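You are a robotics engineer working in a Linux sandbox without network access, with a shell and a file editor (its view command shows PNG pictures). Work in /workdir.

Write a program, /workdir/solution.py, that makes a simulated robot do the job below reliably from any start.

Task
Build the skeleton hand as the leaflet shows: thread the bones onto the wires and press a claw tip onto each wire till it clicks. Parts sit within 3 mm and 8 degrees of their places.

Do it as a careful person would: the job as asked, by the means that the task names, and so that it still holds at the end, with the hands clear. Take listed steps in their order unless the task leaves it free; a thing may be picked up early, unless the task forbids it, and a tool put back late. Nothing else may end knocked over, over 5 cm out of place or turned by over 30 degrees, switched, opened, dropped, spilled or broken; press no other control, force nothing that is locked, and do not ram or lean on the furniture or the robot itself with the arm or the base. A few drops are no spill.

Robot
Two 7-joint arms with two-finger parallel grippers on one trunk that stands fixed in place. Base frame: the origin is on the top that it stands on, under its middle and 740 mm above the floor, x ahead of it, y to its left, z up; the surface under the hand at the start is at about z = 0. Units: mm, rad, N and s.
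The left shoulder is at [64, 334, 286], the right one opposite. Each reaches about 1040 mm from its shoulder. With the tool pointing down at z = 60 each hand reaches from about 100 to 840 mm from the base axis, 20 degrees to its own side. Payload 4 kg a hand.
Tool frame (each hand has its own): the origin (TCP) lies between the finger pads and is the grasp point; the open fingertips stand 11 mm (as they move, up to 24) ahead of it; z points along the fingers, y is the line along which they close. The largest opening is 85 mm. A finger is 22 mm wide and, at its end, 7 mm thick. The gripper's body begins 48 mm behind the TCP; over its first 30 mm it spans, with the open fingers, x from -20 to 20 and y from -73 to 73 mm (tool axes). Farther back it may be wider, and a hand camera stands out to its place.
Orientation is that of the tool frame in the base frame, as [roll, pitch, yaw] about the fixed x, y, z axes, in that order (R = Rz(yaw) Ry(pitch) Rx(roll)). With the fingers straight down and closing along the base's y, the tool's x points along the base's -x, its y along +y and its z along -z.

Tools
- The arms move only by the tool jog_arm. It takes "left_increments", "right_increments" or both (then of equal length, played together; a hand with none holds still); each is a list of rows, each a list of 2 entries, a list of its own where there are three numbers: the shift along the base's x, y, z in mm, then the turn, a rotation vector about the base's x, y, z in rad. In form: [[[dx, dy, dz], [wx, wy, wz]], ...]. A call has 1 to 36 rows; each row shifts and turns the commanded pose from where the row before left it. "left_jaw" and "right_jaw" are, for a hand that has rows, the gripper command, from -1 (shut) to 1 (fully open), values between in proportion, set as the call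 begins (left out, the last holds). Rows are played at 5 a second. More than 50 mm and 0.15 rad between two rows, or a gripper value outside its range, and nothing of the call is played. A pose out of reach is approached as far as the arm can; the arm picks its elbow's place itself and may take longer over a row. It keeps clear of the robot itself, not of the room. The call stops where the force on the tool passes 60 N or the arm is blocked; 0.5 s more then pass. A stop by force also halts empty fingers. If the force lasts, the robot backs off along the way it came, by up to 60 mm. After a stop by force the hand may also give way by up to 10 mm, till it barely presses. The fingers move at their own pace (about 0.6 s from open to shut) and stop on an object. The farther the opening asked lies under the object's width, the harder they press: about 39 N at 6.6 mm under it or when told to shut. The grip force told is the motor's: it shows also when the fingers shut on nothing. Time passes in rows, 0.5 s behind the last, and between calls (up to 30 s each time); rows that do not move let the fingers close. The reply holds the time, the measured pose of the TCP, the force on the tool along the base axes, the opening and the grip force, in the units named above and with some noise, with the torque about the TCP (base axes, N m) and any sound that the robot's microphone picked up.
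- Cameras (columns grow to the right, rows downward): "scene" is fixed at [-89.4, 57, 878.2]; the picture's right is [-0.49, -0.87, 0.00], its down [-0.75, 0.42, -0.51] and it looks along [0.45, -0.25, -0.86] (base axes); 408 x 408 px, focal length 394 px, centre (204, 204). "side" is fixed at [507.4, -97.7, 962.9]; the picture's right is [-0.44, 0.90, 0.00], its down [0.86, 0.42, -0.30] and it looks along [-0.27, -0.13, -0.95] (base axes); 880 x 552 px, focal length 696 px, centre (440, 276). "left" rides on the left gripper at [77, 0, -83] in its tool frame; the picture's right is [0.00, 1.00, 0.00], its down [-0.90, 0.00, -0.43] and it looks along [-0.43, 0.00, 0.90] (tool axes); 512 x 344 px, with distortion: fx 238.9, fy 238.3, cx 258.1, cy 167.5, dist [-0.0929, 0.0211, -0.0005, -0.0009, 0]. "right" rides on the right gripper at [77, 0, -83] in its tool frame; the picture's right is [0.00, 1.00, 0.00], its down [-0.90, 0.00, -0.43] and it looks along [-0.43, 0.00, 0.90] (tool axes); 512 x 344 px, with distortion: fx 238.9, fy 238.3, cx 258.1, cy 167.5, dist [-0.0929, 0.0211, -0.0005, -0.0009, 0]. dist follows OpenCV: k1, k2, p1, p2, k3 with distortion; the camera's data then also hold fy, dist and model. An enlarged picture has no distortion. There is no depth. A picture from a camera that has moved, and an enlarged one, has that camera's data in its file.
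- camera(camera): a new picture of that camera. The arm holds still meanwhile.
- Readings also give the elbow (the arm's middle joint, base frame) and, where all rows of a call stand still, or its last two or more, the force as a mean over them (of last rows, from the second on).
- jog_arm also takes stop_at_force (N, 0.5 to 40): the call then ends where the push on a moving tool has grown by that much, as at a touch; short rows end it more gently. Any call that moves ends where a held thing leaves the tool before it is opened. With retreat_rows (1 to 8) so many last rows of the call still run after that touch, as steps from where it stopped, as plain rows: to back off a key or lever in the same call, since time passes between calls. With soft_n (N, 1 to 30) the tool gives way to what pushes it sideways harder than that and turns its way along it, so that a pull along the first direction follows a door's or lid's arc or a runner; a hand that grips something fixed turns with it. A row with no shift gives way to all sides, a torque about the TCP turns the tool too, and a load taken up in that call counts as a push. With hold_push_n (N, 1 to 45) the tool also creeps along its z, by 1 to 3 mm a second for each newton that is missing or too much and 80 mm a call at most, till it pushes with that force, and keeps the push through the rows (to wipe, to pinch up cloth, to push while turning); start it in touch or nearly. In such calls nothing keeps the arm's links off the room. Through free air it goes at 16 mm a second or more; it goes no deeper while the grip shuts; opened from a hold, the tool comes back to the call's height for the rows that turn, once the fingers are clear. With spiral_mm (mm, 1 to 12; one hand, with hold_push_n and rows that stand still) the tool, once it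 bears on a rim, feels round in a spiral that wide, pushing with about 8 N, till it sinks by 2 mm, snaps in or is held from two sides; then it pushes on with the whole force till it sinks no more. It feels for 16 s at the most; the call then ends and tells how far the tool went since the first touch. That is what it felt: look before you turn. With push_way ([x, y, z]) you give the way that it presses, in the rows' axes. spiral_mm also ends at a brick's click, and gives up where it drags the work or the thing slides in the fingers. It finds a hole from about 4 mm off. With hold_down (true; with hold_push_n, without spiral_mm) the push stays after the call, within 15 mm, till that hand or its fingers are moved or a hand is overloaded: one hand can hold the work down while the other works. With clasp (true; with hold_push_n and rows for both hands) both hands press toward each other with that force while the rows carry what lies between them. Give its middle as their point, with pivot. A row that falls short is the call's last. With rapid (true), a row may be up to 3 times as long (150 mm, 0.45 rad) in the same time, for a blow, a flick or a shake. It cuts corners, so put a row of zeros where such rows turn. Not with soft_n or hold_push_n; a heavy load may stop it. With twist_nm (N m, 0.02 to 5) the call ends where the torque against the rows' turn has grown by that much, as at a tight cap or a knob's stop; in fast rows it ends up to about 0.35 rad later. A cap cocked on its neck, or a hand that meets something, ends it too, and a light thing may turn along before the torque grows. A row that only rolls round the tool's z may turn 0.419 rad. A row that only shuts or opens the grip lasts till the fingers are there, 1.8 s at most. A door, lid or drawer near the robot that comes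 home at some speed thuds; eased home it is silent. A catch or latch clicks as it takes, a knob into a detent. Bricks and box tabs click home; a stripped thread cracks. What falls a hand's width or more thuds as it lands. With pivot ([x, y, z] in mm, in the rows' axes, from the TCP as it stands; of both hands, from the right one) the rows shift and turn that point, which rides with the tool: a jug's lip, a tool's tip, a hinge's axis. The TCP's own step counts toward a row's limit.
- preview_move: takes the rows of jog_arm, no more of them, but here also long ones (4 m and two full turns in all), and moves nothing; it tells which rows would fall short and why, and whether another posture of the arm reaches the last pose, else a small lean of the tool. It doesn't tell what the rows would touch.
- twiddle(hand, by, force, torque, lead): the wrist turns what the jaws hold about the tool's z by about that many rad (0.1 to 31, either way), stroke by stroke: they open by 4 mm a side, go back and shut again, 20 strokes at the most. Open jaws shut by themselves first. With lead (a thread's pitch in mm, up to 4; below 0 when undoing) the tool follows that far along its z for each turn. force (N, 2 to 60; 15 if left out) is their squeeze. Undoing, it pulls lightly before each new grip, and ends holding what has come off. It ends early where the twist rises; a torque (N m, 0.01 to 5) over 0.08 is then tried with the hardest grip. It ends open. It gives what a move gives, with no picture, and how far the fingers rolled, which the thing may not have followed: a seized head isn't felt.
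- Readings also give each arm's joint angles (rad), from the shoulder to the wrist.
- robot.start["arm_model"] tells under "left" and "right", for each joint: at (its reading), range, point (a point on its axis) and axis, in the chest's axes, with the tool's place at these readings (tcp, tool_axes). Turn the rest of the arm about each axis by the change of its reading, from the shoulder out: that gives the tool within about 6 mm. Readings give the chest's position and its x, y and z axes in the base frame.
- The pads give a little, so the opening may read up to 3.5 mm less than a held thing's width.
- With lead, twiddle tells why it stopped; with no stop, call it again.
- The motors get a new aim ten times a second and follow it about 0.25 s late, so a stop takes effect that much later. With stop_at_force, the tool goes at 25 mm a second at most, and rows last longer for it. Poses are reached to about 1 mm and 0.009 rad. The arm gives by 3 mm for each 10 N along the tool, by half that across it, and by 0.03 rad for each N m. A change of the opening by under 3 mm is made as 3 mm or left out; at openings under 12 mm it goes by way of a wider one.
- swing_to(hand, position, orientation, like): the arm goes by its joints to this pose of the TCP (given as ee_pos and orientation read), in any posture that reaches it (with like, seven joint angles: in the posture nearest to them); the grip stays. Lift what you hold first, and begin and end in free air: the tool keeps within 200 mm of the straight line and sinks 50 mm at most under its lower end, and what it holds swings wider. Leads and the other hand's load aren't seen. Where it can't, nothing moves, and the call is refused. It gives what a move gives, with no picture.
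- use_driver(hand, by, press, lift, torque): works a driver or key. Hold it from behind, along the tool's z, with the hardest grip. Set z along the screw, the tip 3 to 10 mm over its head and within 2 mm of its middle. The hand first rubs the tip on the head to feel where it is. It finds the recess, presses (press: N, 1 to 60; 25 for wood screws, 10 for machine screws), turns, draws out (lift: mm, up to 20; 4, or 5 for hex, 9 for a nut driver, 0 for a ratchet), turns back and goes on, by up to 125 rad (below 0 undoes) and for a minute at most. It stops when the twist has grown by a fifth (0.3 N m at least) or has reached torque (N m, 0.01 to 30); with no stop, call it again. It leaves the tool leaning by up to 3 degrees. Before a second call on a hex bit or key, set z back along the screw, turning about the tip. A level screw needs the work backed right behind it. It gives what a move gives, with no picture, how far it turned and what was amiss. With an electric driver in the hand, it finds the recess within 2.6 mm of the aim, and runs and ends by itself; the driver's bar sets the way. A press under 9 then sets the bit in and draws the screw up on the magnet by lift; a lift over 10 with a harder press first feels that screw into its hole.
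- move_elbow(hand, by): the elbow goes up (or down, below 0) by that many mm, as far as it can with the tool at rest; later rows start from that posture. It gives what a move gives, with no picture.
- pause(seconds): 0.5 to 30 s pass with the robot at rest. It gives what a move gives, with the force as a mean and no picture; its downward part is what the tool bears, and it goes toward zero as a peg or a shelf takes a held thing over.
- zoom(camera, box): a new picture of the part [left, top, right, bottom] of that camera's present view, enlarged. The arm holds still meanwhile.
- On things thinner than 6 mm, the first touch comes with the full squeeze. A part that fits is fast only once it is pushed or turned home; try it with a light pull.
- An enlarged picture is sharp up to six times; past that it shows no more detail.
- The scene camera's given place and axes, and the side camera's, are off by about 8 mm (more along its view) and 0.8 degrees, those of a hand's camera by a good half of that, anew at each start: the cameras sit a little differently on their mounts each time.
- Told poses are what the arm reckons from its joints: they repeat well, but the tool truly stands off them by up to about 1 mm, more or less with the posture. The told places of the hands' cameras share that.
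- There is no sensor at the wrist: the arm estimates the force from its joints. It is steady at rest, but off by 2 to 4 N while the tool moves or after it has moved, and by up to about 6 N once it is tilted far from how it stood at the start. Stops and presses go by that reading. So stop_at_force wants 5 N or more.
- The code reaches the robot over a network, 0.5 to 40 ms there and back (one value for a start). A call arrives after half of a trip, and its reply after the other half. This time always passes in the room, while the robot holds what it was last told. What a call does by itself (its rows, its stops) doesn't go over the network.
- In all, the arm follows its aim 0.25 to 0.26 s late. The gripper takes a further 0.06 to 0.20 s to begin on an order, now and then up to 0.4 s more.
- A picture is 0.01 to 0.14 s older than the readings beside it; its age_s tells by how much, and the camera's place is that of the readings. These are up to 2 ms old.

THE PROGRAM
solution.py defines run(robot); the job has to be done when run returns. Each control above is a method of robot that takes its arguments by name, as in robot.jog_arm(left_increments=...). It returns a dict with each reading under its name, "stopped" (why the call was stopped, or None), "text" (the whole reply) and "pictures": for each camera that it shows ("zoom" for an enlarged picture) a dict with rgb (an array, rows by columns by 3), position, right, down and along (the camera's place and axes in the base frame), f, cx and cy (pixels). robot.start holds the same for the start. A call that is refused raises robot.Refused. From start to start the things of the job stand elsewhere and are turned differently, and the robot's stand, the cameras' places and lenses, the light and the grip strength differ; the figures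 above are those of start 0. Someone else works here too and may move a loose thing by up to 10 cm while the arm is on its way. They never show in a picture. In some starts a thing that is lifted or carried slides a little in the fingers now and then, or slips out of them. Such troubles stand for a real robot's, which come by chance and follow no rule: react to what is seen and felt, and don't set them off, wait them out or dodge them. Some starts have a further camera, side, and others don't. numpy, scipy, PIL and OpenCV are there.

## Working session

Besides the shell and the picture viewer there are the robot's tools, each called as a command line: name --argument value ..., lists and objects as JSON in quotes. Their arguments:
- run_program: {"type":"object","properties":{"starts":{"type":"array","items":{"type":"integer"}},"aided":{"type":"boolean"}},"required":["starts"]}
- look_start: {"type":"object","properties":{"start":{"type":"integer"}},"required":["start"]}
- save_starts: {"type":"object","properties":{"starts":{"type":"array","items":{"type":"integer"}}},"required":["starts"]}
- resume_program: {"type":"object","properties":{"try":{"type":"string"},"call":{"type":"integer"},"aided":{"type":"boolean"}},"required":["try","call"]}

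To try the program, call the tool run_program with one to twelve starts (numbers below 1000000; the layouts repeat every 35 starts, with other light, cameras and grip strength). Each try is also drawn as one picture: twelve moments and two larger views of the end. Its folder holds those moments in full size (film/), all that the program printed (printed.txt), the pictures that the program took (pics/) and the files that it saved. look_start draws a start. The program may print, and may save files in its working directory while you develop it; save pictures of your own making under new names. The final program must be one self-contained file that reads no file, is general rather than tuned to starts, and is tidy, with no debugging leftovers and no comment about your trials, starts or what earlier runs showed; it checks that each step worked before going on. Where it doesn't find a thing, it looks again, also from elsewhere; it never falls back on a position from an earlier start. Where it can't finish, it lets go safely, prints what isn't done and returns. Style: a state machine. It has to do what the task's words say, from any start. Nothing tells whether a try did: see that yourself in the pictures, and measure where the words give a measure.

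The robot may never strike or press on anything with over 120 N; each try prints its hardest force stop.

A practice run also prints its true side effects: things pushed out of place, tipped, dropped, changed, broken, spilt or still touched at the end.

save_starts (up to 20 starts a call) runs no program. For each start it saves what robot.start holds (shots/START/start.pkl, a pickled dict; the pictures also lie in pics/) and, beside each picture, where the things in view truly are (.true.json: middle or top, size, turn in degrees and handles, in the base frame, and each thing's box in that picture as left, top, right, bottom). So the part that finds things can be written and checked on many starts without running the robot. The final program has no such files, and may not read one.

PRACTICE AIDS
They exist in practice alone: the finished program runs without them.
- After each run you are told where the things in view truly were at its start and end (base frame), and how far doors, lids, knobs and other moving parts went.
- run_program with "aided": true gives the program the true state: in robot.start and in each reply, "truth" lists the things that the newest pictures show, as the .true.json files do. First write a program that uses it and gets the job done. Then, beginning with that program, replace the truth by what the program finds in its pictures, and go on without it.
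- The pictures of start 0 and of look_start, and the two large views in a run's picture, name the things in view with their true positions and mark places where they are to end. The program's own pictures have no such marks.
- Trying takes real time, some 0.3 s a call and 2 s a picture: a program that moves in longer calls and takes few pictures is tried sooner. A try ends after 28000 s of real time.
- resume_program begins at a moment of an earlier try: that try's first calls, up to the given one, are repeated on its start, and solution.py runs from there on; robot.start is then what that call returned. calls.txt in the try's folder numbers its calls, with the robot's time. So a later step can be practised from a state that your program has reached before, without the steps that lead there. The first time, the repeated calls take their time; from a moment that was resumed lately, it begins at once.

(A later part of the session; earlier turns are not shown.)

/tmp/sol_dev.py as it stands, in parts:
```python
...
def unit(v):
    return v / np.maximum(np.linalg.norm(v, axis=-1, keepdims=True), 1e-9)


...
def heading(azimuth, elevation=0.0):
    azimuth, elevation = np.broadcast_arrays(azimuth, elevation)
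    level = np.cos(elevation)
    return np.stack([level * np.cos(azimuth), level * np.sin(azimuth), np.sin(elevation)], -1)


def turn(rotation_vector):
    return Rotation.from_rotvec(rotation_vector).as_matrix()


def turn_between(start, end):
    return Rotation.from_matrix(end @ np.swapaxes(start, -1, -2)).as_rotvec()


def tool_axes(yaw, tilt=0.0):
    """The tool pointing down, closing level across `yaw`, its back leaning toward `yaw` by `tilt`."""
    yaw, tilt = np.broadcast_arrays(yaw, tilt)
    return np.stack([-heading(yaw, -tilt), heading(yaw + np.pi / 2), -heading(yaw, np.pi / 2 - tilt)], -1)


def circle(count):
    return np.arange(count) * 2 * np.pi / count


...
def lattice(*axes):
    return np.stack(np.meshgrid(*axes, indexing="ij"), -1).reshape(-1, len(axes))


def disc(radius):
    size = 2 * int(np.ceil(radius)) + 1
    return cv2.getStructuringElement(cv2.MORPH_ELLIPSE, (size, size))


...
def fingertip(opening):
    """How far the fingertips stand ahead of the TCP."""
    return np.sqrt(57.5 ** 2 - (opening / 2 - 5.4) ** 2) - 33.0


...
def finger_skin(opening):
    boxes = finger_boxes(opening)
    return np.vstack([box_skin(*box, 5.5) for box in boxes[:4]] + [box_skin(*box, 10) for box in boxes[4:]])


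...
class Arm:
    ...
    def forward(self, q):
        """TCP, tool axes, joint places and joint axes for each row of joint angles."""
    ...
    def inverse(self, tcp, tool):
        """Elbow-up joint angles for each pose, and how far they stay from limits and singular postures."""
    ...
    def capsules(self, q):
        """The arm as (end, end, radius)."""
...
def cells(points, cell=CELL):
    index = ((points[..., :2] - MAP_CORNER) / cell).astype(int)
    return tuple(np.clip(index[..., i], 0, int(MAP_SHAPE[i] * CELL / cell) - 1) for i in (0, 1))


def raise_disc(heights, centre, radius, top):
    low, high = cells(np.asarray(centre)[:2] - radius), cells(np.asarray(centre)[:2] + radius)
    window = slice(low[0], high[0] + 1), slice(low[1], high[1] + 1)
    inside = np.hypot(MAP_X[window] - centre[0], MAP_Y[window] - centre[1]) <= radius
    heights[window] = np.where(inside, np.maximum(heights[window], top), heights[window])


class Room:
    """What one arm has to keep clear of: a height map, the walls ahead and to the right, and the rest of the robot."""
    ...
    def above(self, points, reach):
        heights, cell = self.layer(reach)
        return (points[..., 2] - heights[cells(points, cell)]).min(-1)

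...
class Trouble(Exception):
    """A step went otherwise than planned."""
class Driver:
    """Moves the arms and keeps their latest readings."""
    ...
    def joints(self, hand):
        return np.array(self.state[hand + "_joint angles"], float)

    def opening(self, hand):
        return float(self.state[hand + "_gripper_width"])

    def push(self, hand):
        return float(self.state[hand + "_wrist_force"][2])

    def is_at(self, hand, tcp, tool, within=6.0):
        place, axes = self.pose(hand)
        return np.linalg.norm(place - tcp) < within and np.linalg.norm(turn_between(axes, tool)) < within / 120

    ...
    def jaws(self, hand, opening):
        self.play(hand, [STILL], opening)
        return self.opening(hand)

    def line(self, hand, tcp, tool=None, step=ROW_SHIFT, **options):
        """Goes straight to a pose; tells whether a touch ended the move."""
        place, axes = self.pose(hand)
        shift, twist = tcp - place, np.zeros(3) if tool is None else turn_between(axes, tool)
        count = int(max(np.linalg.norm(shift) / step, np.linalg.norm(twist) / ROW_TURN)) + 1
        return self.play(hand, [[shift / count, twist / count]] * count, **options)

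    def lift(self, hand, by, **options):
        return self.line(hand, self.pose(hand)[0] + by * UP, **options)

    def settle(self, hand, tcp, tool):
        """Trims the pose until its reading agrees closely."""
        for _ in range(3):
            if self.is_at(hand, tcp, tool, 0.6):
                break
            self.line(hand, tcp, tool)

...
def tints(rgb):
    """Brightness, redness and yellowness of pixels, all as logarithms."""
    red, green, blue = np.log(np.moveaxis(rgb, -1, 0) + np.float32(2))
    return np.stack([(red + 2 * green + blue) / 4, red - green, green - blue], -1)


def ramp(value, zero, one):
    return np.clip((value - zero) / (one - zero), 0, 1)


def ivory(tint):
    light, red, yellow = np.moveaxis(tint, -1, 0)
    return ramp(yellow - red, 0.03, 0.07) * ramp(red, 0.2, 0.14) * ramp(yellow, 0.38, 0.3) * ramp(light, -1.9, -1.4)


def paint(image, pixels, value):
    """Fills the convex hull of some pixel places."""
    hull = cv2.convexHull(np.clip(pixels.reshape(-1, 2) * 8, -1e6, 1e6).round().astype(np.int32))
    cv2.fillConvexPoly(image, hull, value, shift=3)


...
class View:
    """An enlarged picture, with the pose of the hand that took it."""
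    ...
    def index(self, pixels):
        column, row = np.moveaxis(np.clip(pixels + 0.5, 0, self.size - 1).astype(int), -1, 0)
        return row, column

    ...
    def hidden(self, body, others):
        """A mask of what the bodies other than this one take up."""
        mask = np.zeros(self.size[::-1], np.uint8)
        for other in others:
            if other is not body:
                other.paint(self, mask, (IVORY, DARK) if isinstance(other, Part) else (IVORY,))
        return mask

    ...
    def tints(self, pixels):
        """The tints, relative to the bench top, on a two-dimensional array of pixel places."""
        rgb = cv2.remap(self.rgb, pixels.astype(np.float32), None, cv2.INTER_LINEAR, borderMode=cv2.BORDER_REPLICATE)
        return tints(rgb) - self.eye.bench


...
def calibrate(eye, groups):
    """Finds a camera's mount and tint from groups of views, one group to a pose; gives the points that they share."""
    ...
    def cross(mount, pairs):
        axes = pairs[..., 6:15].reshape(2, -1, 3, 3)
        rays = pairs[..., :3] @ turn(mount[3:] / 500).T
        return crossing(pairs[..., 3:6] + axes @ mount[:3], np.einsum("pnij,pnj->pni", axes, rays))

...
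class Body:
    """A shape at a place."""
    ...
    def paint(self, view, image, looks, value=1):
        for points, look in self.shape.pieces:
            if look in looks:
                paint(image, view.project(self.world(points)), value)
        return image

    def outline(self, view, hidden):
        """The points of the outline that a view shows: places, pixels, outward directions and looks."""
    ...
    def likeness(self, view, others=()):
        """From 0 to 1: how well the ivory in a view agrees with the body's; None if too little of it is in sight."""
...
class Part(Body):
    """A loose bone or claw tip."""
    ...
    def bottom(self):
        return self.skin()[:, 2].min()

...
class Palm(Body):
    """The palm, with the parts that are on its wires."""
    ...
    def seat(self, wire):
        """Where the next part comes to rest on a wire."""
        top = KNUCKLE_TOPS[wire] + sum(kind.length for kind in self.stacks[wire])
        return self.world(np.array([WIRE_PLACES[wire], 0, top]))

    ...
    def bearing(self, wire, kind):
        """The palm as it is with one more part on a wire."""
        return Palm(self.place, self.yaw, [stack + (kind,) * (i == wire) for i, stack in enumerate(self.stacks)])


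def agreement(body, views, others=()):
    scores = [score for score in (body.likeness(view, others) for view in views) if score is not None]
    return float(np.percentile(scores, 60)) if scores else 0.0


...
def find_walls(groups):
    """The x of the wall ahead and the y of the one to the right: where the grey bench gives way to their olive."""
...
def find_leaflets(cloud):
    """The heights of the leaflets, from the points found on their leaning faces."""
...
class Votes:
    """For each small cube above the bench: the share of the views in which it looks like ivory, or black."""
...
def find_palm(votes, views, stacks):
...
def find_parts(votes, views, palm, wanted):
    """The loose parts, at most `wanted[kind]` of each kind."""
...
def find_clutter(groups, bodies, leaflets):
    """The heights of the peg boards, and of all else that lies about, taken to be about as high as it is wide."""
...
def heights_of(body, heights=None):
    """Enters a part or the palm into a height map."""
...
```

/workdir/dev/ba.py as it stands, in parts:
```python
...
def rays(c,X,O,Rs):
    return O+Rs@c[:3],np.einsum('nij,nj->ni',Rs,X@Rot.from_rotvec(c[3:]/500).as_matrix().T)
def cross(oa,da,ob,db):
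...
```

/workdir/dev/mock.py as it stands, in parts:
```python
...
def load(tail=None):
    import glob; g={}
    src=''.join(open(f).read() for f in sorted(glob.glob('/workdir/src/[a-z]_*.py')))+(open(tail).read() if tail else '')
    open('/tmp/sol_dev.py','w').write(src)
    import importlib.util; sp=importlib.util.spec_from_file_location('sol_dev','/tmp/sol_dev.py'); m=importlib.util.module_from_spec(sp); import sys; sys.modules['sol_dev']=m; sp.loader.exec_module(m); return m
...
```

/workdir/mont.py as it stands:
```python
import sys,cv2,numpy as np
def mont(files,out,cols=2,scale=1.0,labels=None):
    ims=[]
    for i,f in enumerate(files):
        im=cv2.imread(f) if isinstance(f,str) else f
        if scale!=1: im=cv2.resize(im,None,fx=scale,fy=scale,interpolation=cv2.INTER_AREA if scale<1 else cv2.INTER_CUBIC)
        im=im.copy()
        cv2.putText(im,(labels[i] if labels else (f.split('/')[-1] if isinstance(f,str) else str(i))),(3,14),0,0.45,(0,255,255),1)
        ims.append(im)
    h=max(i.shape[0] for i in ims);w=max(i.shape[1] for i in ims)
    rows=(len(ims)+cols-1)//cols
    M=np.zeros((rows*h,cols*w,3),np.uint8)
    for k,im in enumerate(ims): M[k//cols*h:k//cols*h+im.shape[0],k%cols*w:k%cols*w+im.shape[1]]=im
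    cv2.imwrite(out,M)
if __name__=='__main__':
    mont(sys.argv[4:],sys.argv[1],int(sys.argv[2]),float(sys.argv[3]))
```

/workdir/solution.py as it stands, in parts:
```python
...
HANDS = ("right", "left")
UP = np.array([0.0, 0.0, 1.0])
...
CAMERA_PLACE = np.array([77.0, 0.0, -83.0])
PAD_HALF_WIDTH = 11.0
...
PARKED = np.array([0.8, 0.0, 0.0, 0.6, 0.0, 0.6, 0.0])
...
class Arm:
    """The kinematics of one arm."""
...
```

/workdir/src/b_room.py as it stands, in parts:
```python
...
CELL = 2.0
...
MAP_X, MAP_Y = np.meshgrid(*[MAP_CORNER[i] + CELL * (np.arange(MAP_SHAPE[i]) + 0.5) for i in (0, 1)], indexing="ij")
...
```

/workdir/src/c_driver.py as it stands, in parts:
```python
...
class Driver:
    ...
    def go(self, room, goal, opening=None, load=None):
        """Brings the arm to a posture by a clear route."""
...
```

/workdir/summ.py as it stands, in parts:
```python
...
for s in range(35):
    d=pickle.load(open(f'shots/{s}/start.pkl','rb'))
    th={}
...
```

```bash
cd /workdir; python - <<'E'
from dev.ed import ed
ed('b','''        """At each posture: the hand's gap over the map (`spare` more kept all round) and the least other gap."""''','''        """At each posture: the hand's gap over the map (widened by `spare`) and the least other gap."""''',
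'return hand - 0.6 * spare, np.min(others, axis=0)','return hand, np.min(others, axis=0)')
ed('c','return hand.min() >= (0 if spare else min(hand[0] - 1, 0)) and','return hand.min() >= (0.6 * spare if spare else min(hand[0] - 1, 0)) and')
ed('f','''    def skin(self):''','''    def carried(self, tcp, tool):
        """Where it is, if its present place is reckoned from a tool with this pose."""
        return Part(self.kind, tcp + tool @ self.place, tool @ self.axes[:, 2])

    def seen_from(self, tcp, tool):
        """The same part reckoned from a tool, a bone with its head toward the wrist."""
        axis = self.axes[:, 2] @ tool
        return Part(self.kind, (self.place - tcp) @ tool, axis if self.kind is CLAW or axis[2] < 0 else -axis)

    def skin(self):''')
E
cat > src/g_plans.py <<'E'


# ------------------------------------------------------------------ choosing grips and places

PAD_FRONT = float(fingertip(20))
LEAST_TILT, MOST_TILT, STAND_LEAN = np.radians([-45, 55, 7])
FLOOR_GAP = 1.6
HOVER = 48.0
SIDE_LOOK = 30.0
CLEAR_OPENING = 33.0

Grip = collections.namedtuple("Grip", "hand tcp tool opening purpose")


def grips_standing(part):
    """Upright grips as rows of (TCP, yaw, tilt, merit)."""
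    foot = part.place - part.kind.foot * part.axis
    options = lattice(circle(24), [4.0, 6.0] if part.kind is CLAW else [2.6, 10.5, 16.5])
    tcp = part.place * (1, 1, 0) + (foot[2] + PAD_FRONT + options[:, 1:]) * UP
    return np.c_[tcp, options[:, 0], 0 * options[:, 0], -options[:, 1] / 3]


def grips_lying(part, to_stand):
    """Grips across a lying part, as rows of (TCP, yaw, tilt, merit): such as can stand it up, or any."""
    rows = []
    ends = [part.axis] if part.kind is CLAW else [part.axis, -part.axis]
    tilts = np.radians([55, 50, 45, 40, 35, 20, 0, -20, -35, -40, -45])
    for axis, flip, tilt in itertools.product(ends, (0, np.pi), tilts):
        yaw = np.arctan2(axis[1], axis[0]) + flip
        tool = tool_axes(yaw, tilt)
        contact = part.place + (-3.5 if part.kind is CLAW else part.kind.head - 3.5) * axis
        pads = lattice(np.arange(-8, 8.1, 1.6), [0], [1.5, 2.5, 3.5, 4.5, 6, 8])
        tcp = contact - (pads * (1, 1, -1) + PAD_FRONT * UP) @ tool.T
        merit = np.minimum(np.minimum(PAD_HALF_WIDTH - abs(pads[:, 0]), pads[:, 2]), 5.5)
        low = tcp[:, 2] + PAD_FRONT * tool[2, 2] - PAD_HALF_WIDTH * abs(tool[2, 0])
        good = low > min(part.bottom(), max(part.place[2] - 9.1, 0)) + FLOOR_GAP - 0.5
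        if to_stand:
            upright = np.arctan2(axis @ tool[:, 0], -axis @ tool[:, 2])
            lean = abs(upright - np.clip(upright, LEAST_TILT, MOST_TILT))
            drop = (part.place - tcp) @ axis - part.kind.foot + PAD_HALF_WIDTH * abs(np.sin(upright)) + PAD_FRONT * np.cos(upright)
            good &= (lean < STAND_LEAN + 0.06) & (drop < 7.5)
            merit = merit - 8 * lean - 0.7 * np.maximum(drop - 4, 0)
        else:
            merit = merit - 2 * abs(tilt)
        rows.append(np.c_[tcp, np.tile([yaw, tilt], (len(tcp), 1)), merit][good][np.argsort(-merit[good])[:14]])
    return np.vstack(rows)


class Bench:
    """What is known of the bench, and what the arms can do on it."""

    def __init__(self, arms):
        self.arms = arms
        self.walls, self.leaflets = (590.0, -415.0), None
        self.boards = self.clutter = self.palm = None
        self.parts, self.mountings = [], {}

    def room(self, hand, heights, other_joints=None):
        other = self.arms[HANDS[hand == HANDS[0]]]
        for arm in self.arms.values():
            raise_disc(heights, arm.shoulder, 48, 345)
        q = PARKED * other.signs if other_joints is None else other_joints
        return Room(self.arms[hand], heights, self.walls, other.capsules(q))

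    def heights(self, without=None, clutter=True):
        heights = np.max([self.leaflets, self.boards, self.clutter * clutter], axis=0)
        for body in self.parts + [self.palm]:
            if body is not without:
                heights_of(body, heights)
        return heights

    def blind_heights(self):
        """Heights that are safe before the bench has been looked over."""
        return np.where(MAP_X > 370, 275, 205).astype(np.float32)

    def near(self, place, but=None):
        return [body for body in self.parts + [self.palm] if body is not but and np.linalg.norm(body.place - place) < 180]

    def mounting(self, hand, wire):
        """The tool's axes for working over a wire, or None if this hand can't."""
        tip = self.palm.tip(wire)
        key = hand, wire, tuple(np.round(np.r_[self.palm.place[:2] / 6, self.palm.yaw * 20]))
        if key not in self.mountings:
            room = self.room(hand, np.max([self.leaflets, self.boards, self.clutter], axis=0))
            options = lattice(self.palm.yaw + np.array([0, np.pi]), [0, -0.25, 0.25])
            tools = tool_axes(options.sum(1))
            low, high = KNUCKLE_TOPS[wire] + 28 - tip[2], self.clear_height() + 45 - tip[2]
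            ease = np.min([room.ease(tip + low * UP, tools, CLEAR_OPENING, high - low, 4)]
                          + [room.ease(tip + high * UP + side * tools[:, :, 1], tools, 20) for side in (-SIDE_LOOK, SIDE_LOOK)], 0)
            merit = np.where(ease > 0.04, np.minimum(ease, 0.4) - 0.6 * abs(options[:, 1]), -9)
            self.mountings[key] = tools[merit.argmax()] if merit.max() > -9 else None
        return self.mountings[key]

    def clear_height(self):
        """The height of the palm with all that is on it."""
        return max(max(self.palm.seat(wire)[2], self.palm.tip(wire)[2]) for wire in range(len(FINGERS)))

    def spots(self, heights):
        """Free places on the bench top, the roomiest and handiest first."""
        free = (heights == 0) & (MAP_X < self.walls[0] - 40) & (MAP_Y > self.walls[1] + 60)
        clearance = CELL * cv2.distanceTransform(free.astype(np.uint8), cv2.DIST_L2, 5)
        spots = lattice(np.arange(130, 600, 22.0), np.arange(-560, 460, 22.0), [0.0])
        clearance = clearance[cells(spots)]
        merit = np.minimum(clearance, 65) - np.linalg.norm(spots - self.palm.place, axis=1) / 14
        merit -= 0.15 * np.maximum(260 - spots[:, 0], 0)
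        order = np.argsort(-merit)
        return spots[order[clearance[order] > 34]]

    def setting_down(self, hand, held, stand, wire, without=None):
        """The tool's pose for standing a held part up, or laying it down, where the next step can take it; or None."""
        upright = np.arctan2(held.axes[0, 2], -held.axes[2, 2])
        tilt = upright if stand else upright - np.sign(upright) * (np.pi / 2 + CLAW_DROOP * (held.kind is CLAW))
        if not LEAST_TILT - 2.5 * STAND_LEAN < tilt < MOST_TILT + 2.5 * STAND_LEAN:
            return None
        tools = tool_axes(circle(16), np.clip(tilt, LEAST_TILT, MOST_TILT))
        lowest = (np.vstack([held.skin(), finger_skin(20)]) @ tools[0, 2]).min()
        offsets = (FLOOR_GAP - lowest) * UP - tools @ held.place * (1, 1, 0)
        heights = self.heights(without)
        rooms = {name: self.room(name, heights) for name in HANDS}
        takers = [name for name in HANDS if not stand or self.mounting(name, wire) is not None]
        spots = self.spots(heights)
        for batch in (spots[i:i + 30] for i in range(0, min(len(spots), 450), 30)):
            tcp, tool = (batch[:, None] + offsets).reshape(-1, 3), np.tile(tools, (len(batch), 1, 1))
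            ease = rooms[hand].ease(tcp + 0.8 * UP, tool, CLEAR_OPENING + 3, HOVER, 6).reshape(len(batch), -1)
            if ease.max() < 0.1:
                continue
            place = np.repeat(batch, len(tools), axis=0)
            if stand:
                after = place + 28 * UP, tool_axes(np.tile(circle(16), len(batch)))
            else:
                head = tool @ held.axes[:, 2]
                tool_after = tool_axes(np.arctan2(head[:, 1], head[:, 0]), MOST_TILT)
                after = place + 12 * UP - PAD_FRONT * tool_after[:, :, 2], tool_after
            then = np.max([rooms[name].ease(*after, 40, HOVER, 8) - 0.1 * (name != hand) for name in takers] + [0 * tcp[:, 0]], 0)
            then = then.reshape(ease.shape)
            ease = np.minimum(ease, np.sort(then)[:, -4, None] if stand else then)
            if ease.max() >= 0.1:
                best = np.argmax(np.where(ease < 0.1, -9, np.minimum(ease, 0.45)) - 0.006 * np.arange(len(batch))[:, None])
                return tcp[best], tool[best]
        return None

    def grip(self, hand, part, purpose, wire, posture=None, clutter=True):
        """The best grip by which a hand can take a part to 'mount', 'stand' or 'lay' it; or None."""
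        mounting = self.mounting(hand, wire)
        if purpose == "mount" and (mounting is None or not part.stands) or purpose == "lay" and part.stands:
            return None
        rows = grips_standing(part) if part.stands else grips_lying(part, purpose == "stand")
        if not len(rows):
            return None
        room, tools = self.room(hand, self.heights(part, clutter)), tool_axes(rows[:, 3], rows[:, 4])
        rows[:, 2] += np.clip(FLOOR_GAP - 1 - self.floor_gap(rows[:, :3], tools, part), 0, 1.5)
        width = 2 * part.kind.radius
        ease = room.ease(rows[:, :3], tools, width, HOVER)
        rows, tools, ease = rows[ease > 0.03], tools[ease > 0.03], ease[ease > 0.03]
        if not len(rows):
            return None
        openings, roominess = np.zeros((2, len(rows)))
        for level, (extra, spare) in enumerate(((7, 0), (11, 0), (15, 0), (15, 4)), 1):
            fits = (roominess == level - 1) & (room.ease(rows[:, :3], tools, width + extra, 0, spare) > 0)
            openings[fits], roominess[fits] = width + extra, level
        q = room.arm.inverse(rows[:, :3], tools)[0]
        if posture is None and mounting is not None:
            posture = room.arm.inverse((self.palm.tip(wire) + 40 * UP)[None], mounting[None])[0][0]
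        merit = rows[:, 5] + 1.2 * roominess + 8 * np.minimum(ease, 0.35) + 1.5 * np.sin(part.failures * (rows[:, 3] + 1))
        merit -= 0 if posture is None else 0.4 * abs(q - posture).max(1)
        tried = set()
        for best in np.argsort(-merit):
            if roominess[best] and round(rows[best, 4], 2) not in tried and len(tried) < 4:
                held = part.seen_from(rows[best, :3], tools[best])
                if purpose == "mount" or self.setting_down(hand, held, purpose == "stand", wire, part):
                    return Grip(hand, rows[best, :3], tools[best], openings[best], purpose)
                tried.add(round(rows[best, 4], 2))
        return None

    def floor_gap(self, tcp, tools, part):
        """How far the fingertips stay over the top that a part lies on."""
        floor = min(self.boards[cells(part.place)], BOARD_TOP)
        return tcp[:, 2] + PAD_FRONT * tools[:, 2, 2] - PAD_HALF_WIDTH * abs(tools[:, 2, 0]) - floor - 1

    def viewpoints(self, hand, target, aside, above, opening, posture, but=None):
        """Two upright poses from which the hand's camera sees a point from different sides."""
        room = self.room(hand, self.heights())
        options = lattice(circle(16), [-1, 1, -0.5, 0.5, 0], [0, 1, 2], [45, 0])
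        tools = tool_axes(options[:, 0])
        rays = np.c_[options[:, 3], options[:, 1] * aside, -above - 60 * options[:, 2]]
        cameras = target + np.einsum("nij,nj->ni", tools, rays)
        tcp = cameras - tools @ CAMERA_PLACE
        ease = room.ease(tcp, tools, opening, 0, 14)
        sight = target + np.linspace(0.12, 1, 60)[:, None] * (cameras - target)[:, None]
        blocked = self.room(hand, self.heights(but)).above(sight, 8) < 0
        merit = 3 * np.minimum(ease, 0.3) + abs(options[:, 1]) - 0.5 * options[:, 2] + 0.004 * options[:, 3] - 3 * blocked
        q, rays = room.arm.inverse(tcp, tools)[0], unit(cameras - target)
        merit = np.where(ease > 0.03, merit, -99) - 0.5 * abs(q - posture).max(1)
        first = merit.argmax()
        apart = np.linalg.norm(rays - rays[first], axis=1)
        second = np.argmax(merit + 8 * np.minimum(apart, 0.33) - 0.4 * abs(q - q[first]).max(1))
        if min(merit[first], merit[second]) < -50:
            raise Trouble("there is no place to look from")
        return [(tcp[i], tools[i]) for i in (second, first)]
E
cat > src/h_job.py <<'E'


# ------------------------------------------------------------------ the job

SURVEY_POSES = ((350, -260, 350, 1.9, 0.2), (300, -80, 370, 1.9, 0.5), (330, -80, 350, 3.1, -0.05),
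                (410, -200, 360, 3.1, 0.35), (360, -240, 350, -2.0, 0.1), (330, -40, 360, -1.2, 0.3),
                (340, -150, 380, -0.3, 0.0), (380, -230, 370, -0.9, 0.45))
STEPS = [(kind, wire) for kind in KINDS for wire in np.argsort(KNUCKLE_TOPS) if kind in LEAFLET_STACKS[wire]]
GRIPPER_THROAT = 48.0
TOUCH = 7.0
MOST_TROUBLES, MOST_SURVEYS = 40, 14


class Builder:
    """The state machine. Each state is a method that gives the next state, or None at the end."""

    def __init__(self, robot):
        self.robot, self.driver = robot, Driver(robot)
        self.eyes = {hand: Eye(robot.start["pictures"][hand]) for hand in HANDS}
        self.bench = Bench(self.driver.arms)
        self.stacks = [()] * len(FINGERS)
        self.hand = HANDS[0]
        self.part = self.grip = self.held = None
        self.sightings = []
        self.at_wire = False
        self.troubles = self.surveys = self.fruitless = self.misses = 0
        self.loose_claws = set()

    def run(self):
        state = self.rise
        while state:
            try:
                state = state()
            except (Trouble, self.robot.Refused) as trouble:
                print(f"{state.__name__}: {trouble}")
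                self.troubles += 1
                state = None if state == self.finish else self.recover
        self.report()

    # -------------------------------------------------------------- helpers

    @property
    def steps_left(self):
        return [(kind, wire) for kind, wire in STEPS if kind not in self.stacks[wire]]

    @property
    def wire(self):
        return self.steps_left[0][1]

    @property
    def pose(self):
        return self.driver.pose(self.hand)

    def room(self, heights=None):
        heights = self.bench.heights() if heights is None else heights
        return self.bench.room(self.hand, heights, self.driver.joints(HANDS[self.hand == HANDS[0]]))

    def travel(self, tcp, tool, opening=None, heights=None):
        self.driver.travel(self.room(heights), tcp, tool, opening, self.held and self.held.skin()[::7])

    def park(self, heights=None):
        parked = PARKED * self.driver.arms[self.hand].signs
        if not self.driver.is_at(self.hand, *(x[0] for x in self.driver.arms[self.hand].forward(parked)[:2]), 25):
            self.driver.go(self.room(heights), parked, load=self.held and self.held.skin()[::7])

    def take_turn(self, hand, heights=None):
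        """Makes one hand the working one, with the other parked."""
        self.hand = HANDS[hand == HANDS[0]]
        self.park(heights)
        self.hand = hand

    def zoom(self, box):
        picture = self.robot.zoom(camera=self.hand, box=box)["pictures"]["zoom"]
        return View(self.eyes[self.hand], picture, *self.pose, self.driver.opening(self.hand))

    def look(self, point, width):
        return self.zoom(self.eyes[self.hand].box(*self.pose, point, width))

    def look_round(self, target, aside, above, width, opening, posture, but):
        views = []
        for tcp, tool in self.bench.viewpoints(self.hand, target, aside, above, opening, posture, but):
            self.travel(tcp, tool, opening)
            views.append(self.look(target, width))
        return views

    def holds(self, kind):
        return abs(self.driver.opening(self.hand) - 2 * kind.radius + 0.7) < 2.3

    def refit_held(self, view, play):
        """Finds the held part anew in a view."""
        part = self.held.carried(view.tcp, view.tool).fit([view], np.array(play), (3, 2, 1.2, 0.8, 0.8), frame=view.tool)
        self.held = part.seen_from(view.tcp, view.tool)

    def release(self):
        self.held = None
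        self.driver.jaws(self.hand, CLEAR_OPENING)

    # -------------------------------------------------------------- looking the bench over

    def rise(self):
        for hand in HANDS:
            x, y, z = self.driver.pose(hand)[0]
            self.driver.line(hand, np.array([min(x, 420), y, max(z, 360)]))
        return self.survey

    def survey_views(self):
        """Pictures from several poses of the working hand; other poses after each fruitless survey."""
        side, groups = 1 if self.hand == "right" else -1, []
        shift = 90 * heading(2.4 * self.fruitless - 4) * bool(self.fruitless)
        width, height = self.eyes[self.hand].size.tolist()
        for x, y, z, yaw, tilt in SURVEY_POSES:
            tcp = np.array([x, side * y + 30 * (1 - side), z]) + shift * (0.5, side, 0)
            tool = tool_axes(side * yaw + 0.5 * self.fruitless, tilt)
            if self.room(self.bench.blind_heights()).ease(tcp, tool, 20)[0] > 0:
                self.travel(tcp, tool, None if self.held else 20, self.bench.blind_heights())
                groups.append([self.zoom([left, top, left + width // 2, top + height // 2])
                               for top in (0, height // 2) for left in (0, width // 2)])
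        return groups

    def survey(self):
        bench, groups, clouds = self.bench, [], []
        self.surveys += 1
        if self.surveys > MOST_SURVEYS or self.fruitless > 4:
            return self.finish
        holder, held = self.hand, self.held
        for hand in sorted(HANDS, key=lambda hand: hand != holder):
            self.held = held if hand != holder else None
            self.take_turn(hand, bench.blind_heights())
            self.held = held if hand == holder else None
            views = self.survey_views()
            groups += views
            if bench.leaflets is None:
                clouds.append(calibrate(self.eyes[hand], views))
        if held:
            self.take_turn(holder, bench.blind_heights())
            self.held = held
        if clouds:
            bench.walls, bench.leaflets = find_walls(groups), find_leaflets(np.vstack(clouds))
        views = [view for group in groups for view in group]
        votes = Votes(views, bench.walls, bench.leaflets)
        palm = find_palm(votes, views, self.stacks)
        if palm is None:
            self.fruitless += 1
            return self.survey
        wanted = collections.Counter(kind for kind, _ in self.steps_left)
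        bench.palm, bench.parts = palm, find_parts(votes, views, palm, {kind: wanted[kind] + 1 for kind in KINDS})
        bench.boards, bench.clutter = find_clutter(groups, bench.parts + [palm], bench.leaflets)
        return self.check if self.at_wire and not held else self.choose

    # -------------------------------------------------------------- taking a part

    def choose(self):
        """Picks the part, the hand and the grip for the next step."""
        if self.held:
            return self.carry
        if self.loose_claws:
            return self.press
        if not self.steps_left:
            return self.finish
        parts = [part for part in self.bench.parts if part.kind is self.steps_left[0][0] and part.failures < 6]
        parts.sort(key=lambda part: (part.failures, not part.stands, np.linalg.norm(part.place - self.bench.palm.place)))
        hands = sorted(HANDS, key=lambda hand: hand != self.hand)
        for clutter, purpose, hand, part in itertools.product((True, False), ("mount", "stand", "lay"), hands, parts):
            grip = self.bench.grip(hand, part, purpose, self.wire, clutter=clutter)
            if grip:
                self.part, self.grip = part, grip
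                self.take_turn(hand)
                return self.inspect
        self.fruitless += 1
        return self.survey

    def inspect(self):
        """Looks at the chosen part from near by, and settles the grip."""
        part, bench = self.part, self.bench
        posture = self.driver.arms[self.hand].inverse(self.grip.tcp[None], self.grip.tool[None])[0][0]
        self.sightings = self.look_round(part.place, 48, 215, 85, self.grip.opening, posture, part)
        others = bench.near(part.place, part)
        part.fit(self.sightings, np.array([6, 6, 3, 0.2, 0.2, 0.2]), (7, 5, 3, 2, 1.2, 0.8, 0.8), others)
        if min(agreement(part, [view], others) or 1 for view in self.sightings) < 0.7 or not agreement(part, self.sightings, others):
            return self.survey
        for clutter in (True, False):
            self.grip = bench.grip(self.hand, part, self.grip.purpose, self.wire, posture, clutter) or self.grip._replace(tcp=None)
            if self.grip.tcp is not None:
                return self.pick
        part.failures += 0.5
        return self.choose

    def pick(self):
        part, (hand, tcp, tool, opening, _), driver = self.part, self.grip, self.driver
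        self.travel(tcp + HOVER * UP, tool, opening, self.bench.heights(clutter=False))
        others, before = self.bench.near(part.place, part), part.place
        view = self.look(part.place, 75)
        if (part.likeness(view, others) or 1) < 0.45:
            return self.inspect if self.blame() else self.choose
        part.fit([view], np.array([1.5, 1.5, 0.2, 0.02, 0.02, 0.02]), (2.5, 1.5, 1, 0.8), others)
        tcp = tcp + part.place - before
        driver.settle(hand, tcp + HOVER * UP, tool)
        if driver.line(hand, tcp, tool, step=5, stop_at_force=TOUCH) and self.pose[0][2] > tcp[2] + 3:
            driver.lift(hand, HOVER)
            return self.inspect if self.blame() else self.choose
        driver.jaws(hand, 0)
        if not self.holds(part.kind):
            driver.jaws(hand, opening)
            driver.lift(hand, HOVER)
            return self.inspect if self.blame() else self.choose
        self.held = part.seen_from(*self.pose)
        self.held.place[1] = 0
        self.bench.parts.remove(part)
        self.misses = 0
        driver.lift(hand, HOVER, step=25)
        return self.carry

    def blame(self):
        """Counts a failure against the chosen part; tells whether it is worth another look at once."""
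        self.part.failures += 1
        return self.part.failures < 6

    def carry(self):
        """Decides where the held part goes."""
        upright = self.held.axes[2, 2] < -0.975 and self.held.kind is self.steps_left[0][0]
        if upright and self.misses < 4 and self.bench.mounting(self.hand, self.wire) is not None:
            return self.aim
        return self.set_down

    def set_down(self):
        """Stands the held part on a free place, or lays it there handily."""
        driver, pose = self.driver, None
        for again in (False, True):
            ways = (False, True) if self.grip.purpose == "lay" else (True, False)
            pose = next(filter(None, (self.bench.setting_down(self.hand, self.held, way, self.wire) for way in ways)), None)
            if pose is None:
                raise Trouble("there is no free place for the part")
            if not driver.is_at(self.hand, pose[0] + HOVER * UP, pose[1], 3):
                self.travel(pose[0] + HOVER * UP, pose[1])
            if not again:
                self.refit_held(self.look(self.held.carried(*self.pose).place, 60), (1.5, 0.7, 1.5, 0.03, 0.08, 0.03))
        driver.line(self.hand, pose[0] + 8 * UP, pose[1], step=5, stop_at_force=TOUCH)
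        driver.line(self.hand, *pose, step=2, stop_at_force=TOUCH)
        part = self.held.carried(*self.pose)
        if part.axis[2] > 0.9:
            part = Part(part.kind, part.place * (1, 1, 0) + part.kind.foot * UP, UP)
        part.failures = self.part.failures + 0.25
        self.bench.parts.append(part)
        self.release()
        driver.lift(self.hand, HOVER, step=25)
        return self.choose

    # -------------------------------------------------------------- putting a part on its wire

    def refit_palm(self, views, others=()):
        """Finds the palm anew in some views; tells whether it is there."""
        palm = Palm(self.bench.palm.place, self.bench.palm.yaw, self.stacks)
        palm.fit(views, np.array([6, 6, 1.5, 0.003, 0.003, 0.06]), (7, 4, 2, 1.2, 0.8, 0.8), others)
        if min(palm.likeness(view, others) or 0 for view in views) < 0.55:
            return False
        self.bench.palm = palm
        return True

    def look_ahead(self):
        """A view of the held part and of what lies ahead of it."""
        tcp, tool = self.pose
        return self.look(tcp + tool @ (0, 0, 32), 100)

    def over_wire(self, height):
        """The pose that holds the part upright on the wire's line, its foot so high over the wire's tip."""
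        tool = self.bench.mounting(self.hand, self.wire)
        lean = np.cross(tool @ self.held.axes[:, 2], UP)
        tool = turn(lean * ramp(np.linalg.norm(lean), 0.02, 0.05)) @ tool
        foot = self.held.place - self.held.kind.foot * self.held.axes[:, 2]
        return self.bench.palm.tip(self.wire) + height * UP - tool @ foot, tool

    def aim(self):
        """Finds the wire and the held part in the same pictures, and lines them up."""
        driver, bench, views = self.driver, self.bench, []
        tcp, tool = self.over_wire(bench.clear_height() + 14 - bench.palm.tip(self.wire)[2])
        sides = sorted((-SIDE_LOOK, SIDE_LOOK), key=lambda side: np.linalg.norm(tcp + side * tool[:, 1] - self.pose[0]))
        self.travel(tcp + sides[0] * tool[:, 1], tool)
        for side in sides:
            if side != sides[0]:
                driver.line(self.hand, tcp + side * tool[:, 1], tool)
            views.append(self.look_ahead())
            self.refit_held(views[-1], (2, 0.7, 1.5, 0.015, 0.04, 0.015))
        for view in views:
            self.held.carried(view.tcp, view.tool).paint(view, view.free, (IVORY, DARK), 0)
        if not self.refit_palm(views):
            return self.survey
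        if bench.mounting(self.hand, self.wire) is None or self.held.axes[2, 2] > -0.975:
            return self.carry
        driver.line(self.hand, *self.over_wire(bench.clear_height() + 14 - bench.palm.tip(self.wire)[2]))
        driver.line(self.hand, *self.over_wire(7), step=5, stop_at_force=TOUCH)
        view, before = self.look_ahead(), self.held.place
        self.refit_held(view, (1, 0.3, 1, 0.005, 0.02, 0.005))
        if np.linalg.norm(self.held.place - before) > 1.2 or not self.palm_stays(view):
            return self.back_off
        self.held.place = (self.held.place + before) / 2
        driver.settle(self.hand, *self.over_wire(5))
        return self.thread

    def palm_stays(self, view):
        palm = Palm(self.bench.palm.place, self.bench.palm.yaw, self.stacks)
        before = palm.tip(self.wire)
        self.held.carried(view.tcp, view.tool).paint(view, view.free, (IVORY, DARK), 0)
        palm.fit([view], np.array([4, 4, 0.01, 0, 0, 0.04]), (4, 2, 1.2))
        return np.linalg.norm(palm.tip(self.wire) - before) < 2.5 and (palm.likeness(view) or 1) > 0.45

    def back_off(self):
        """Draws the held part up from the wire, for another try."""
        self.misses += 1
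        self.driver.lift(self.hand, self.bench.clear_height() + 14 - self.held.carried(*self.pose).bottom(), step=15)
        self.at_wire = False
        return self.carry

    def thread(self):
        """Lowers the held part over the wire, and lets go of it once it is on."""
        driver, palm, kind = self.driver, self.bench.palm, self.held.kind
        tip, free = palm.tip(self.wire)[2], palm.tip(self.wire)[2] - palm.seat(self.wire)[2]
        self.at_wire, driver.heard = True, ""
        if kind is CLAW:
            driver.line(self.hand, *self.over_wire(-free - 11), step=1.6, stop_at_force=27)
        else:
            reach = min(free - 1.5, GRIPPER_THROAT - 5 + self.held.place[2] + kind.foot)
            if not driver.line(self.hand, *self.over_wire(-7), step=2, stop_at_force=TOUCH):
                driver.line(self.hand, *self.over_wire(-reach), step=5, stop_at_force=TOUCH + 3)
        if driver.push(self.hand) > 5:
            driver.lift(self.hand, 0.3 * driver.push(self.hand))
        clicked = "snap" in driver.heard or "click" in driver.heard
        depth = tip - self.held.carried(*self.pose).bottom()
        if not clicked and (depth < (1.5 if kind is CLAW else 10) or not self.palm_stays(self.look_ahead())):
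            return self.back_off
        if kind is CLAW and not clicked:
            self.loose_claws.add(self.wire)
        self.release()
        driver.lift(self.hand, max(tip + 30, palm.seat(self.wire)[2] + kind.length + 15) + PAD_FRONT - self.pose[0][2], step=25)
        return self.check

    def check(self):
        """Looks from the side whether the part is on its wire."""
        (kind, wire), bench = self.steps_left[0], self.bench
        bare = bench.palm
        bench.palm = bare.bearing(wire, kind)
        try:
            views = self.look_round(bare.seat(wire), 135, 165, 120, CLEAR_OPENING, self.driver.joints(self.hand), bench.palm)
        finally:
            bench.palm = bare
        stacks, self.stacks = self.stacks, bare.bearing(wire, kind).stacks
        found = self.refit_palm(views)
        part = Part(kind, bench.palm.seat(wire) - kind.head * UP, UP)
        bare = Palm(bench.palm.place, bench.palm.yaw, stacks)
        if found and max(fills(part, bare, view) for view in views) > 0.55:
            self.at_wire, self.fruitless = False, 0
            return self.choose
        self.stacks, bench.palm, self.at_wire = stacks, bare, not found
        self.loose_claws.discard(wire)
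        return self.survey

    def press(self):
        """Presses a claw that has not clicked yet home with the shut fingertips."""
        wire, driver, bench = min(self.loose_claws), self.driver, self.bench
        tool = bench.mounting(self.hand, wire)
        point = bench.palm.seat(wire) + PAD_FRONT * UP + 3.5 * tool[:, 1]
        high = point * (1, 1, 0) + (bench.clear_height() + PAD_FRONT + 22) * UP
        self.travel(high, tool, 0)
        driver.settle(self.hand, high, tool)
        driver.heard = ""
        driver.line(self.hand, point + 13 * UP, tool, step=5, stop_at_force=TOUCH)
        driver.line(self.hand, point - 14 * UP, tool, step=1.6, stop_at_force=40)
        driver.line(self.hand, high, tool, step=15)
        self.loose_claws.discard(wire)
        return self.choose

    # -------------------------------------------------------------- trouble, and the end

    def recover(self):
        """Gets the hand clear, and finds out how things stand."""
        if self.troubles > MOST_TROUBLES:
            return self.finish
        if self.held and not self.holds(self.held.kind):
            self.held = None
        if self.pose[0][2] < 250:
            if not self.held:
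                self.driver.jaws(self.hand, CLEAR_OPENING)
            self.driver.lift(self.hand, min(250 - self.pose[0][2], 130), step=25)
        if self.held:
            self.at_wire, self.misses = False, self.misses + 1
        return self.check if self.at_wire else self.survey

    def finish(self):
        self.take_turn(self.hand, self.bench.blind_heights())
        self.park(self.bench.blind_heights())

    def report(self):
        for kind, wire in self.steps_left:
            print(f"Not done: the {kind.name} of the {FINGERS[wire]}.")
        for wire in self.loose_claws:
            print(f"Not done: the claw tip of the {FINGERS[wire]} has not clicked.")
        if not self.steps_left and not self.loose_claws:
            print("The hand is built.")


def run(robot):
    Builder(robot).run()
E
python - <<'E'
from dev.ed import ed
ed('a','import itertools\n','import collections\nimport itertools\n')
ed('f','''def best_views(''','''def fills(part, palm, view):
    """The share of the place of a part on the palm that a view shows filled with ivory."""
    place = part.paint(view, np.zeros(view.size[::-1], np.uint8), (IVORY,))
    place = (place > 0) & (view.free > 0) & (cv2.dilate(view.hidden(part, [palm]), disc(2)) == 0)
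    return float(ivory(tints(view.soft[place]) - view.eye.bench).mean()) if place.sum() > 60 else 0.0


def best_views(''')
E
cat > dev/t_log.py <<'E'


# ---- dev logging
import pickle as _pk, time as _tm, traceback as _tb
_F = open('log.txt', 'w'); _P = lambda *a: print(*a, file=_F, flush=True); _B = []; _N = [0]
np.set_printoptions(suppress=True, precision=2, linewidth=200)
def _wrap(name):
    f = getattr(Builder, name)
    def g(self):
        t = _tm.process_time(); _P(f'[{_N[0]}] t={self.driver.state["time"]:.0f} {name.upper()} {self.hand}', (self.steps_left[0][0].name, int(self.wire)) if self.steps_left else '')
        try: r = f(self)
        except Trouble as e: _P('   TROUBLE', e, self.pose[0], self.driver.joints(self.hand)); raise
        except Exception: _P(_tb.format_exc()); raise
        if name in ('choose', 'inspect') and r is not None and r.__name__ in ('inspect', 'pick'):
            G = self.grip; _P('   grip', G.hand, G.purpose, 'part', self.part.place, self.part.axis, 'tcp', G.tcp, 'z', G.tool[:, 2], 'y', G.tool[:, 1], G.opening, 'cpu %.1f' % (_tm.process_time() - t))
        if name == 'survey' and self.bench.palm:
            b = self.bench; _P('   palm', b.palm.place, round(b.palm.yaw, 3), b.walls, [(p.kind.name[0], *p.place.round().astype(int).tolist(), round(float(p.axis[2]), 2), round(p.score, 2)) for p in b.parts], 'cpu %.1f' % (_tm.process_time() - t))
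            _pk.dump(dict(walls=b.walls, leaflets=b.leaflets.astype(np.float16), boards=b.boards.astype(np.uint8), clutter=b.clutter.astype(np.uint8), palm=(b.palm.place, b.palm.yaw), parts=[(KINDS.index(p.kind), p.place, p.axis) for p in b.parts], eyes={h: (e.mount, e.bench) for h, e in self.eyes.items()}), open(f'bench{self.surveys}.pkl', 'wb'))
        return r
    g.__name__ = name; setattr(Builder, name, g)
for _n in 'rise survey choose inspect pick carry set_down aim back_off thread check press recover finish'.split(): _wrap(_n)
_note = Driver.note
def _n2(self, reply):
    _N[0] += 1; h = _B[0].hand; ex = [l for l in reply['text'].split('\n') if l.startswith('heard')]
    if reply['stopped'] or ex or reply[h + '_ee_pos'][2] < 215 and abs(reply[h + '_wrist_force'][2]) > 5 or _B[0].at_wire: _P('     move', reply[h + '_ee_pos'], 'F', reply[h + '_wrist_force'], 'w', reply[h + '_gripper_width'], (reply['stopped'] or '')[:90], ex)
    return _note(self, reply)
Driver.note = _n2
_zoom = Builder.zoom
def _z2(self, box): _N[0] += 1; v = _zoom(self, box); v.n = _N[0]; return v
Builder.zoom = _z2
_fit = Body.fit
def _f2(self, views, play, *a, **k):
    p, A = self.place.copy(), self.axes.copy(); r = _fit(self, views, play, *a, **k)
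    if 0 < len(views) <= 2 and hasattr(views[0], 'n') and not _tb.extract_stack()[-3].name.startswith('find') and not _tb.extract_stack()[-2].name.startswith('find'):
        _P('     fit', _tb.extract_stack()[-2].name, [v.n for v in views], 'd', self.place - p, 'r', turn_between(A, self.axes) * 57.3, 'like', [None if x is None else round(x, 2) for x in (self.likeness(v) for v in views)])
        for v in views:
            im = cv2.resize(v.rgb[:, :, ::-1], None, fx=1.5, fy=1.5, interpolation=cv2.INTER_CUBIC); im = cv2.convertScaleAbs(im, alpha=min(3, 220 / np.percentile(im, 99)))
            for u in self.outline(v, np.zeros(v.size[::-1], np.uint8))[1]: cv2.circle(im, tuple((((u + .5) * 1.5 - .5) * 8).astype(int)), 7, (0, 0, 255), -1, cv2.LINE_AA, 3)
            cv2.imwrite(f'f{v.n:04d}_{_tb.extract_stack()[-2].name}.jpg', im)
    return r
Body.fit = _f2
_fills = fills
def fills(*a): r = _fills(*a); _P('     fills %.2f' % r); return r
def run(robot):
    _B.append(Builder(robot)); _B[0].run(); _P('END', _B[0].driver.state['time'], 'troubles', _B[0].troubles, 'surveys', _B[0].surveys, 'left', len(_B[0].steps_left))
E
cat > dev/plan_all.py <<'E'
from dev.data import *
m=load()
def bench_of(s):
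    f=f'/tmp/bench{s}.pkl'; st=pickle.load(open(f'shots/{s}/start.pkl','rb'))
    if not os.path.exists(f):
        st,eyes,groups,fing,pts=survey(m,s); G=groups['right']+groups['left']; V=[v for g in G for v in g]
        walls=m.find_walls(G); lf=m.find_leaflets(pts); votes=m.Votes(V,walls,lf); palm=m.find_palm(votes,V,[()]*5); parts=m.find_parts(votes,V,palm,{k:9 for k in m.KINDS}); b,c=m.find_clutter(G,parts+[palm],lf)
        pickle.dump(dict(walls=walls,leaflets=lf,boards=b,clutter=c,palm=(palm.place,palm.yaw),parts=[(m.KINDS.index(p.kind),p.place,p.axis) for p in parts]),open(f,'wb'))
    return load_bench(m,f,st)
for s in map(int,sys.argv[1:]):
    b=bench_of(s); t=time.time()
    print(s,'mount',{h:''.join('-x'[b.mounting(h,w) is not None] for w in range(5)) for h in m.HANDS}); out=[]
    for p in b.parts:
        r=''
        for purpose in('mount','stand','lay'):
            for h in m.HANDS:
                g=b.grip(h,p,purpose,2)
                if g: r+=f' {h[0]}{purpose[0]}{g.opening:.0f}/{np.degrees(np.arcsin(g.tool[2,0])):.0f}'
            if r: break
        out.append(p.kind.name[0]+('^' if p.stands else '_')+(r or f' NONE{p.place.round()}'))
    print('   ',' | '.join(out),'%.0fs'%(time.time()-t))
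E
cat >> dev/data.py <<'E'
def load_bench(m,f,st):
    d=pickle.load(open(f,'rb')); b=m.Bench({h:m.Arm(h,st) for h in m.HANDS}); b.walls=d['walls']
    b.leaflets,b.boards,b.clutter=(d[k].astype(np.float32) for k in('leaflets','boards','clutter')); b.palm=m.Palm(*d['palm'],[()]*5); b.parts=[m.Part(m.KINDS[k],p,a) for k,p,a in d['parts']]; return b
E
export PYTHONPATH=/workdir OMP_NUM_THREADS=1 OPENBLAS_NUM_THREADS=1; python dev/plan_all.py 0 1 2 7 8 9 > /tmp/o1 2>&1 & sleep 3;  python dev/plan_all.py 10 12 21 25 27 29 > /tmp/o2 2>&1; wait; cat /tmp/o1 /tmp/o2
```

```text
Traceback (most recent call last):
  File "/workdir/dev/plan_all.py", line 1, in <module>
    from dev.data import *
  File "/workdir/dev/data.py", line 1, in <module>
    import pickle,numpy as np,json,glob,os,sys,cv2,time
ModuleNotFoundError: No module named 'cv2'
Traceback (most recent call last):
  File "/workdir/dev/plan_all.py", line 1, in <module>
    from dev.data import *
  File "/workdir/dev/data.py", line 1, in <module>
    import pickle,numpy as np,json,glob,os,sys,cv2,time
ModuleNotFoundError: No module named 'cv2'
```

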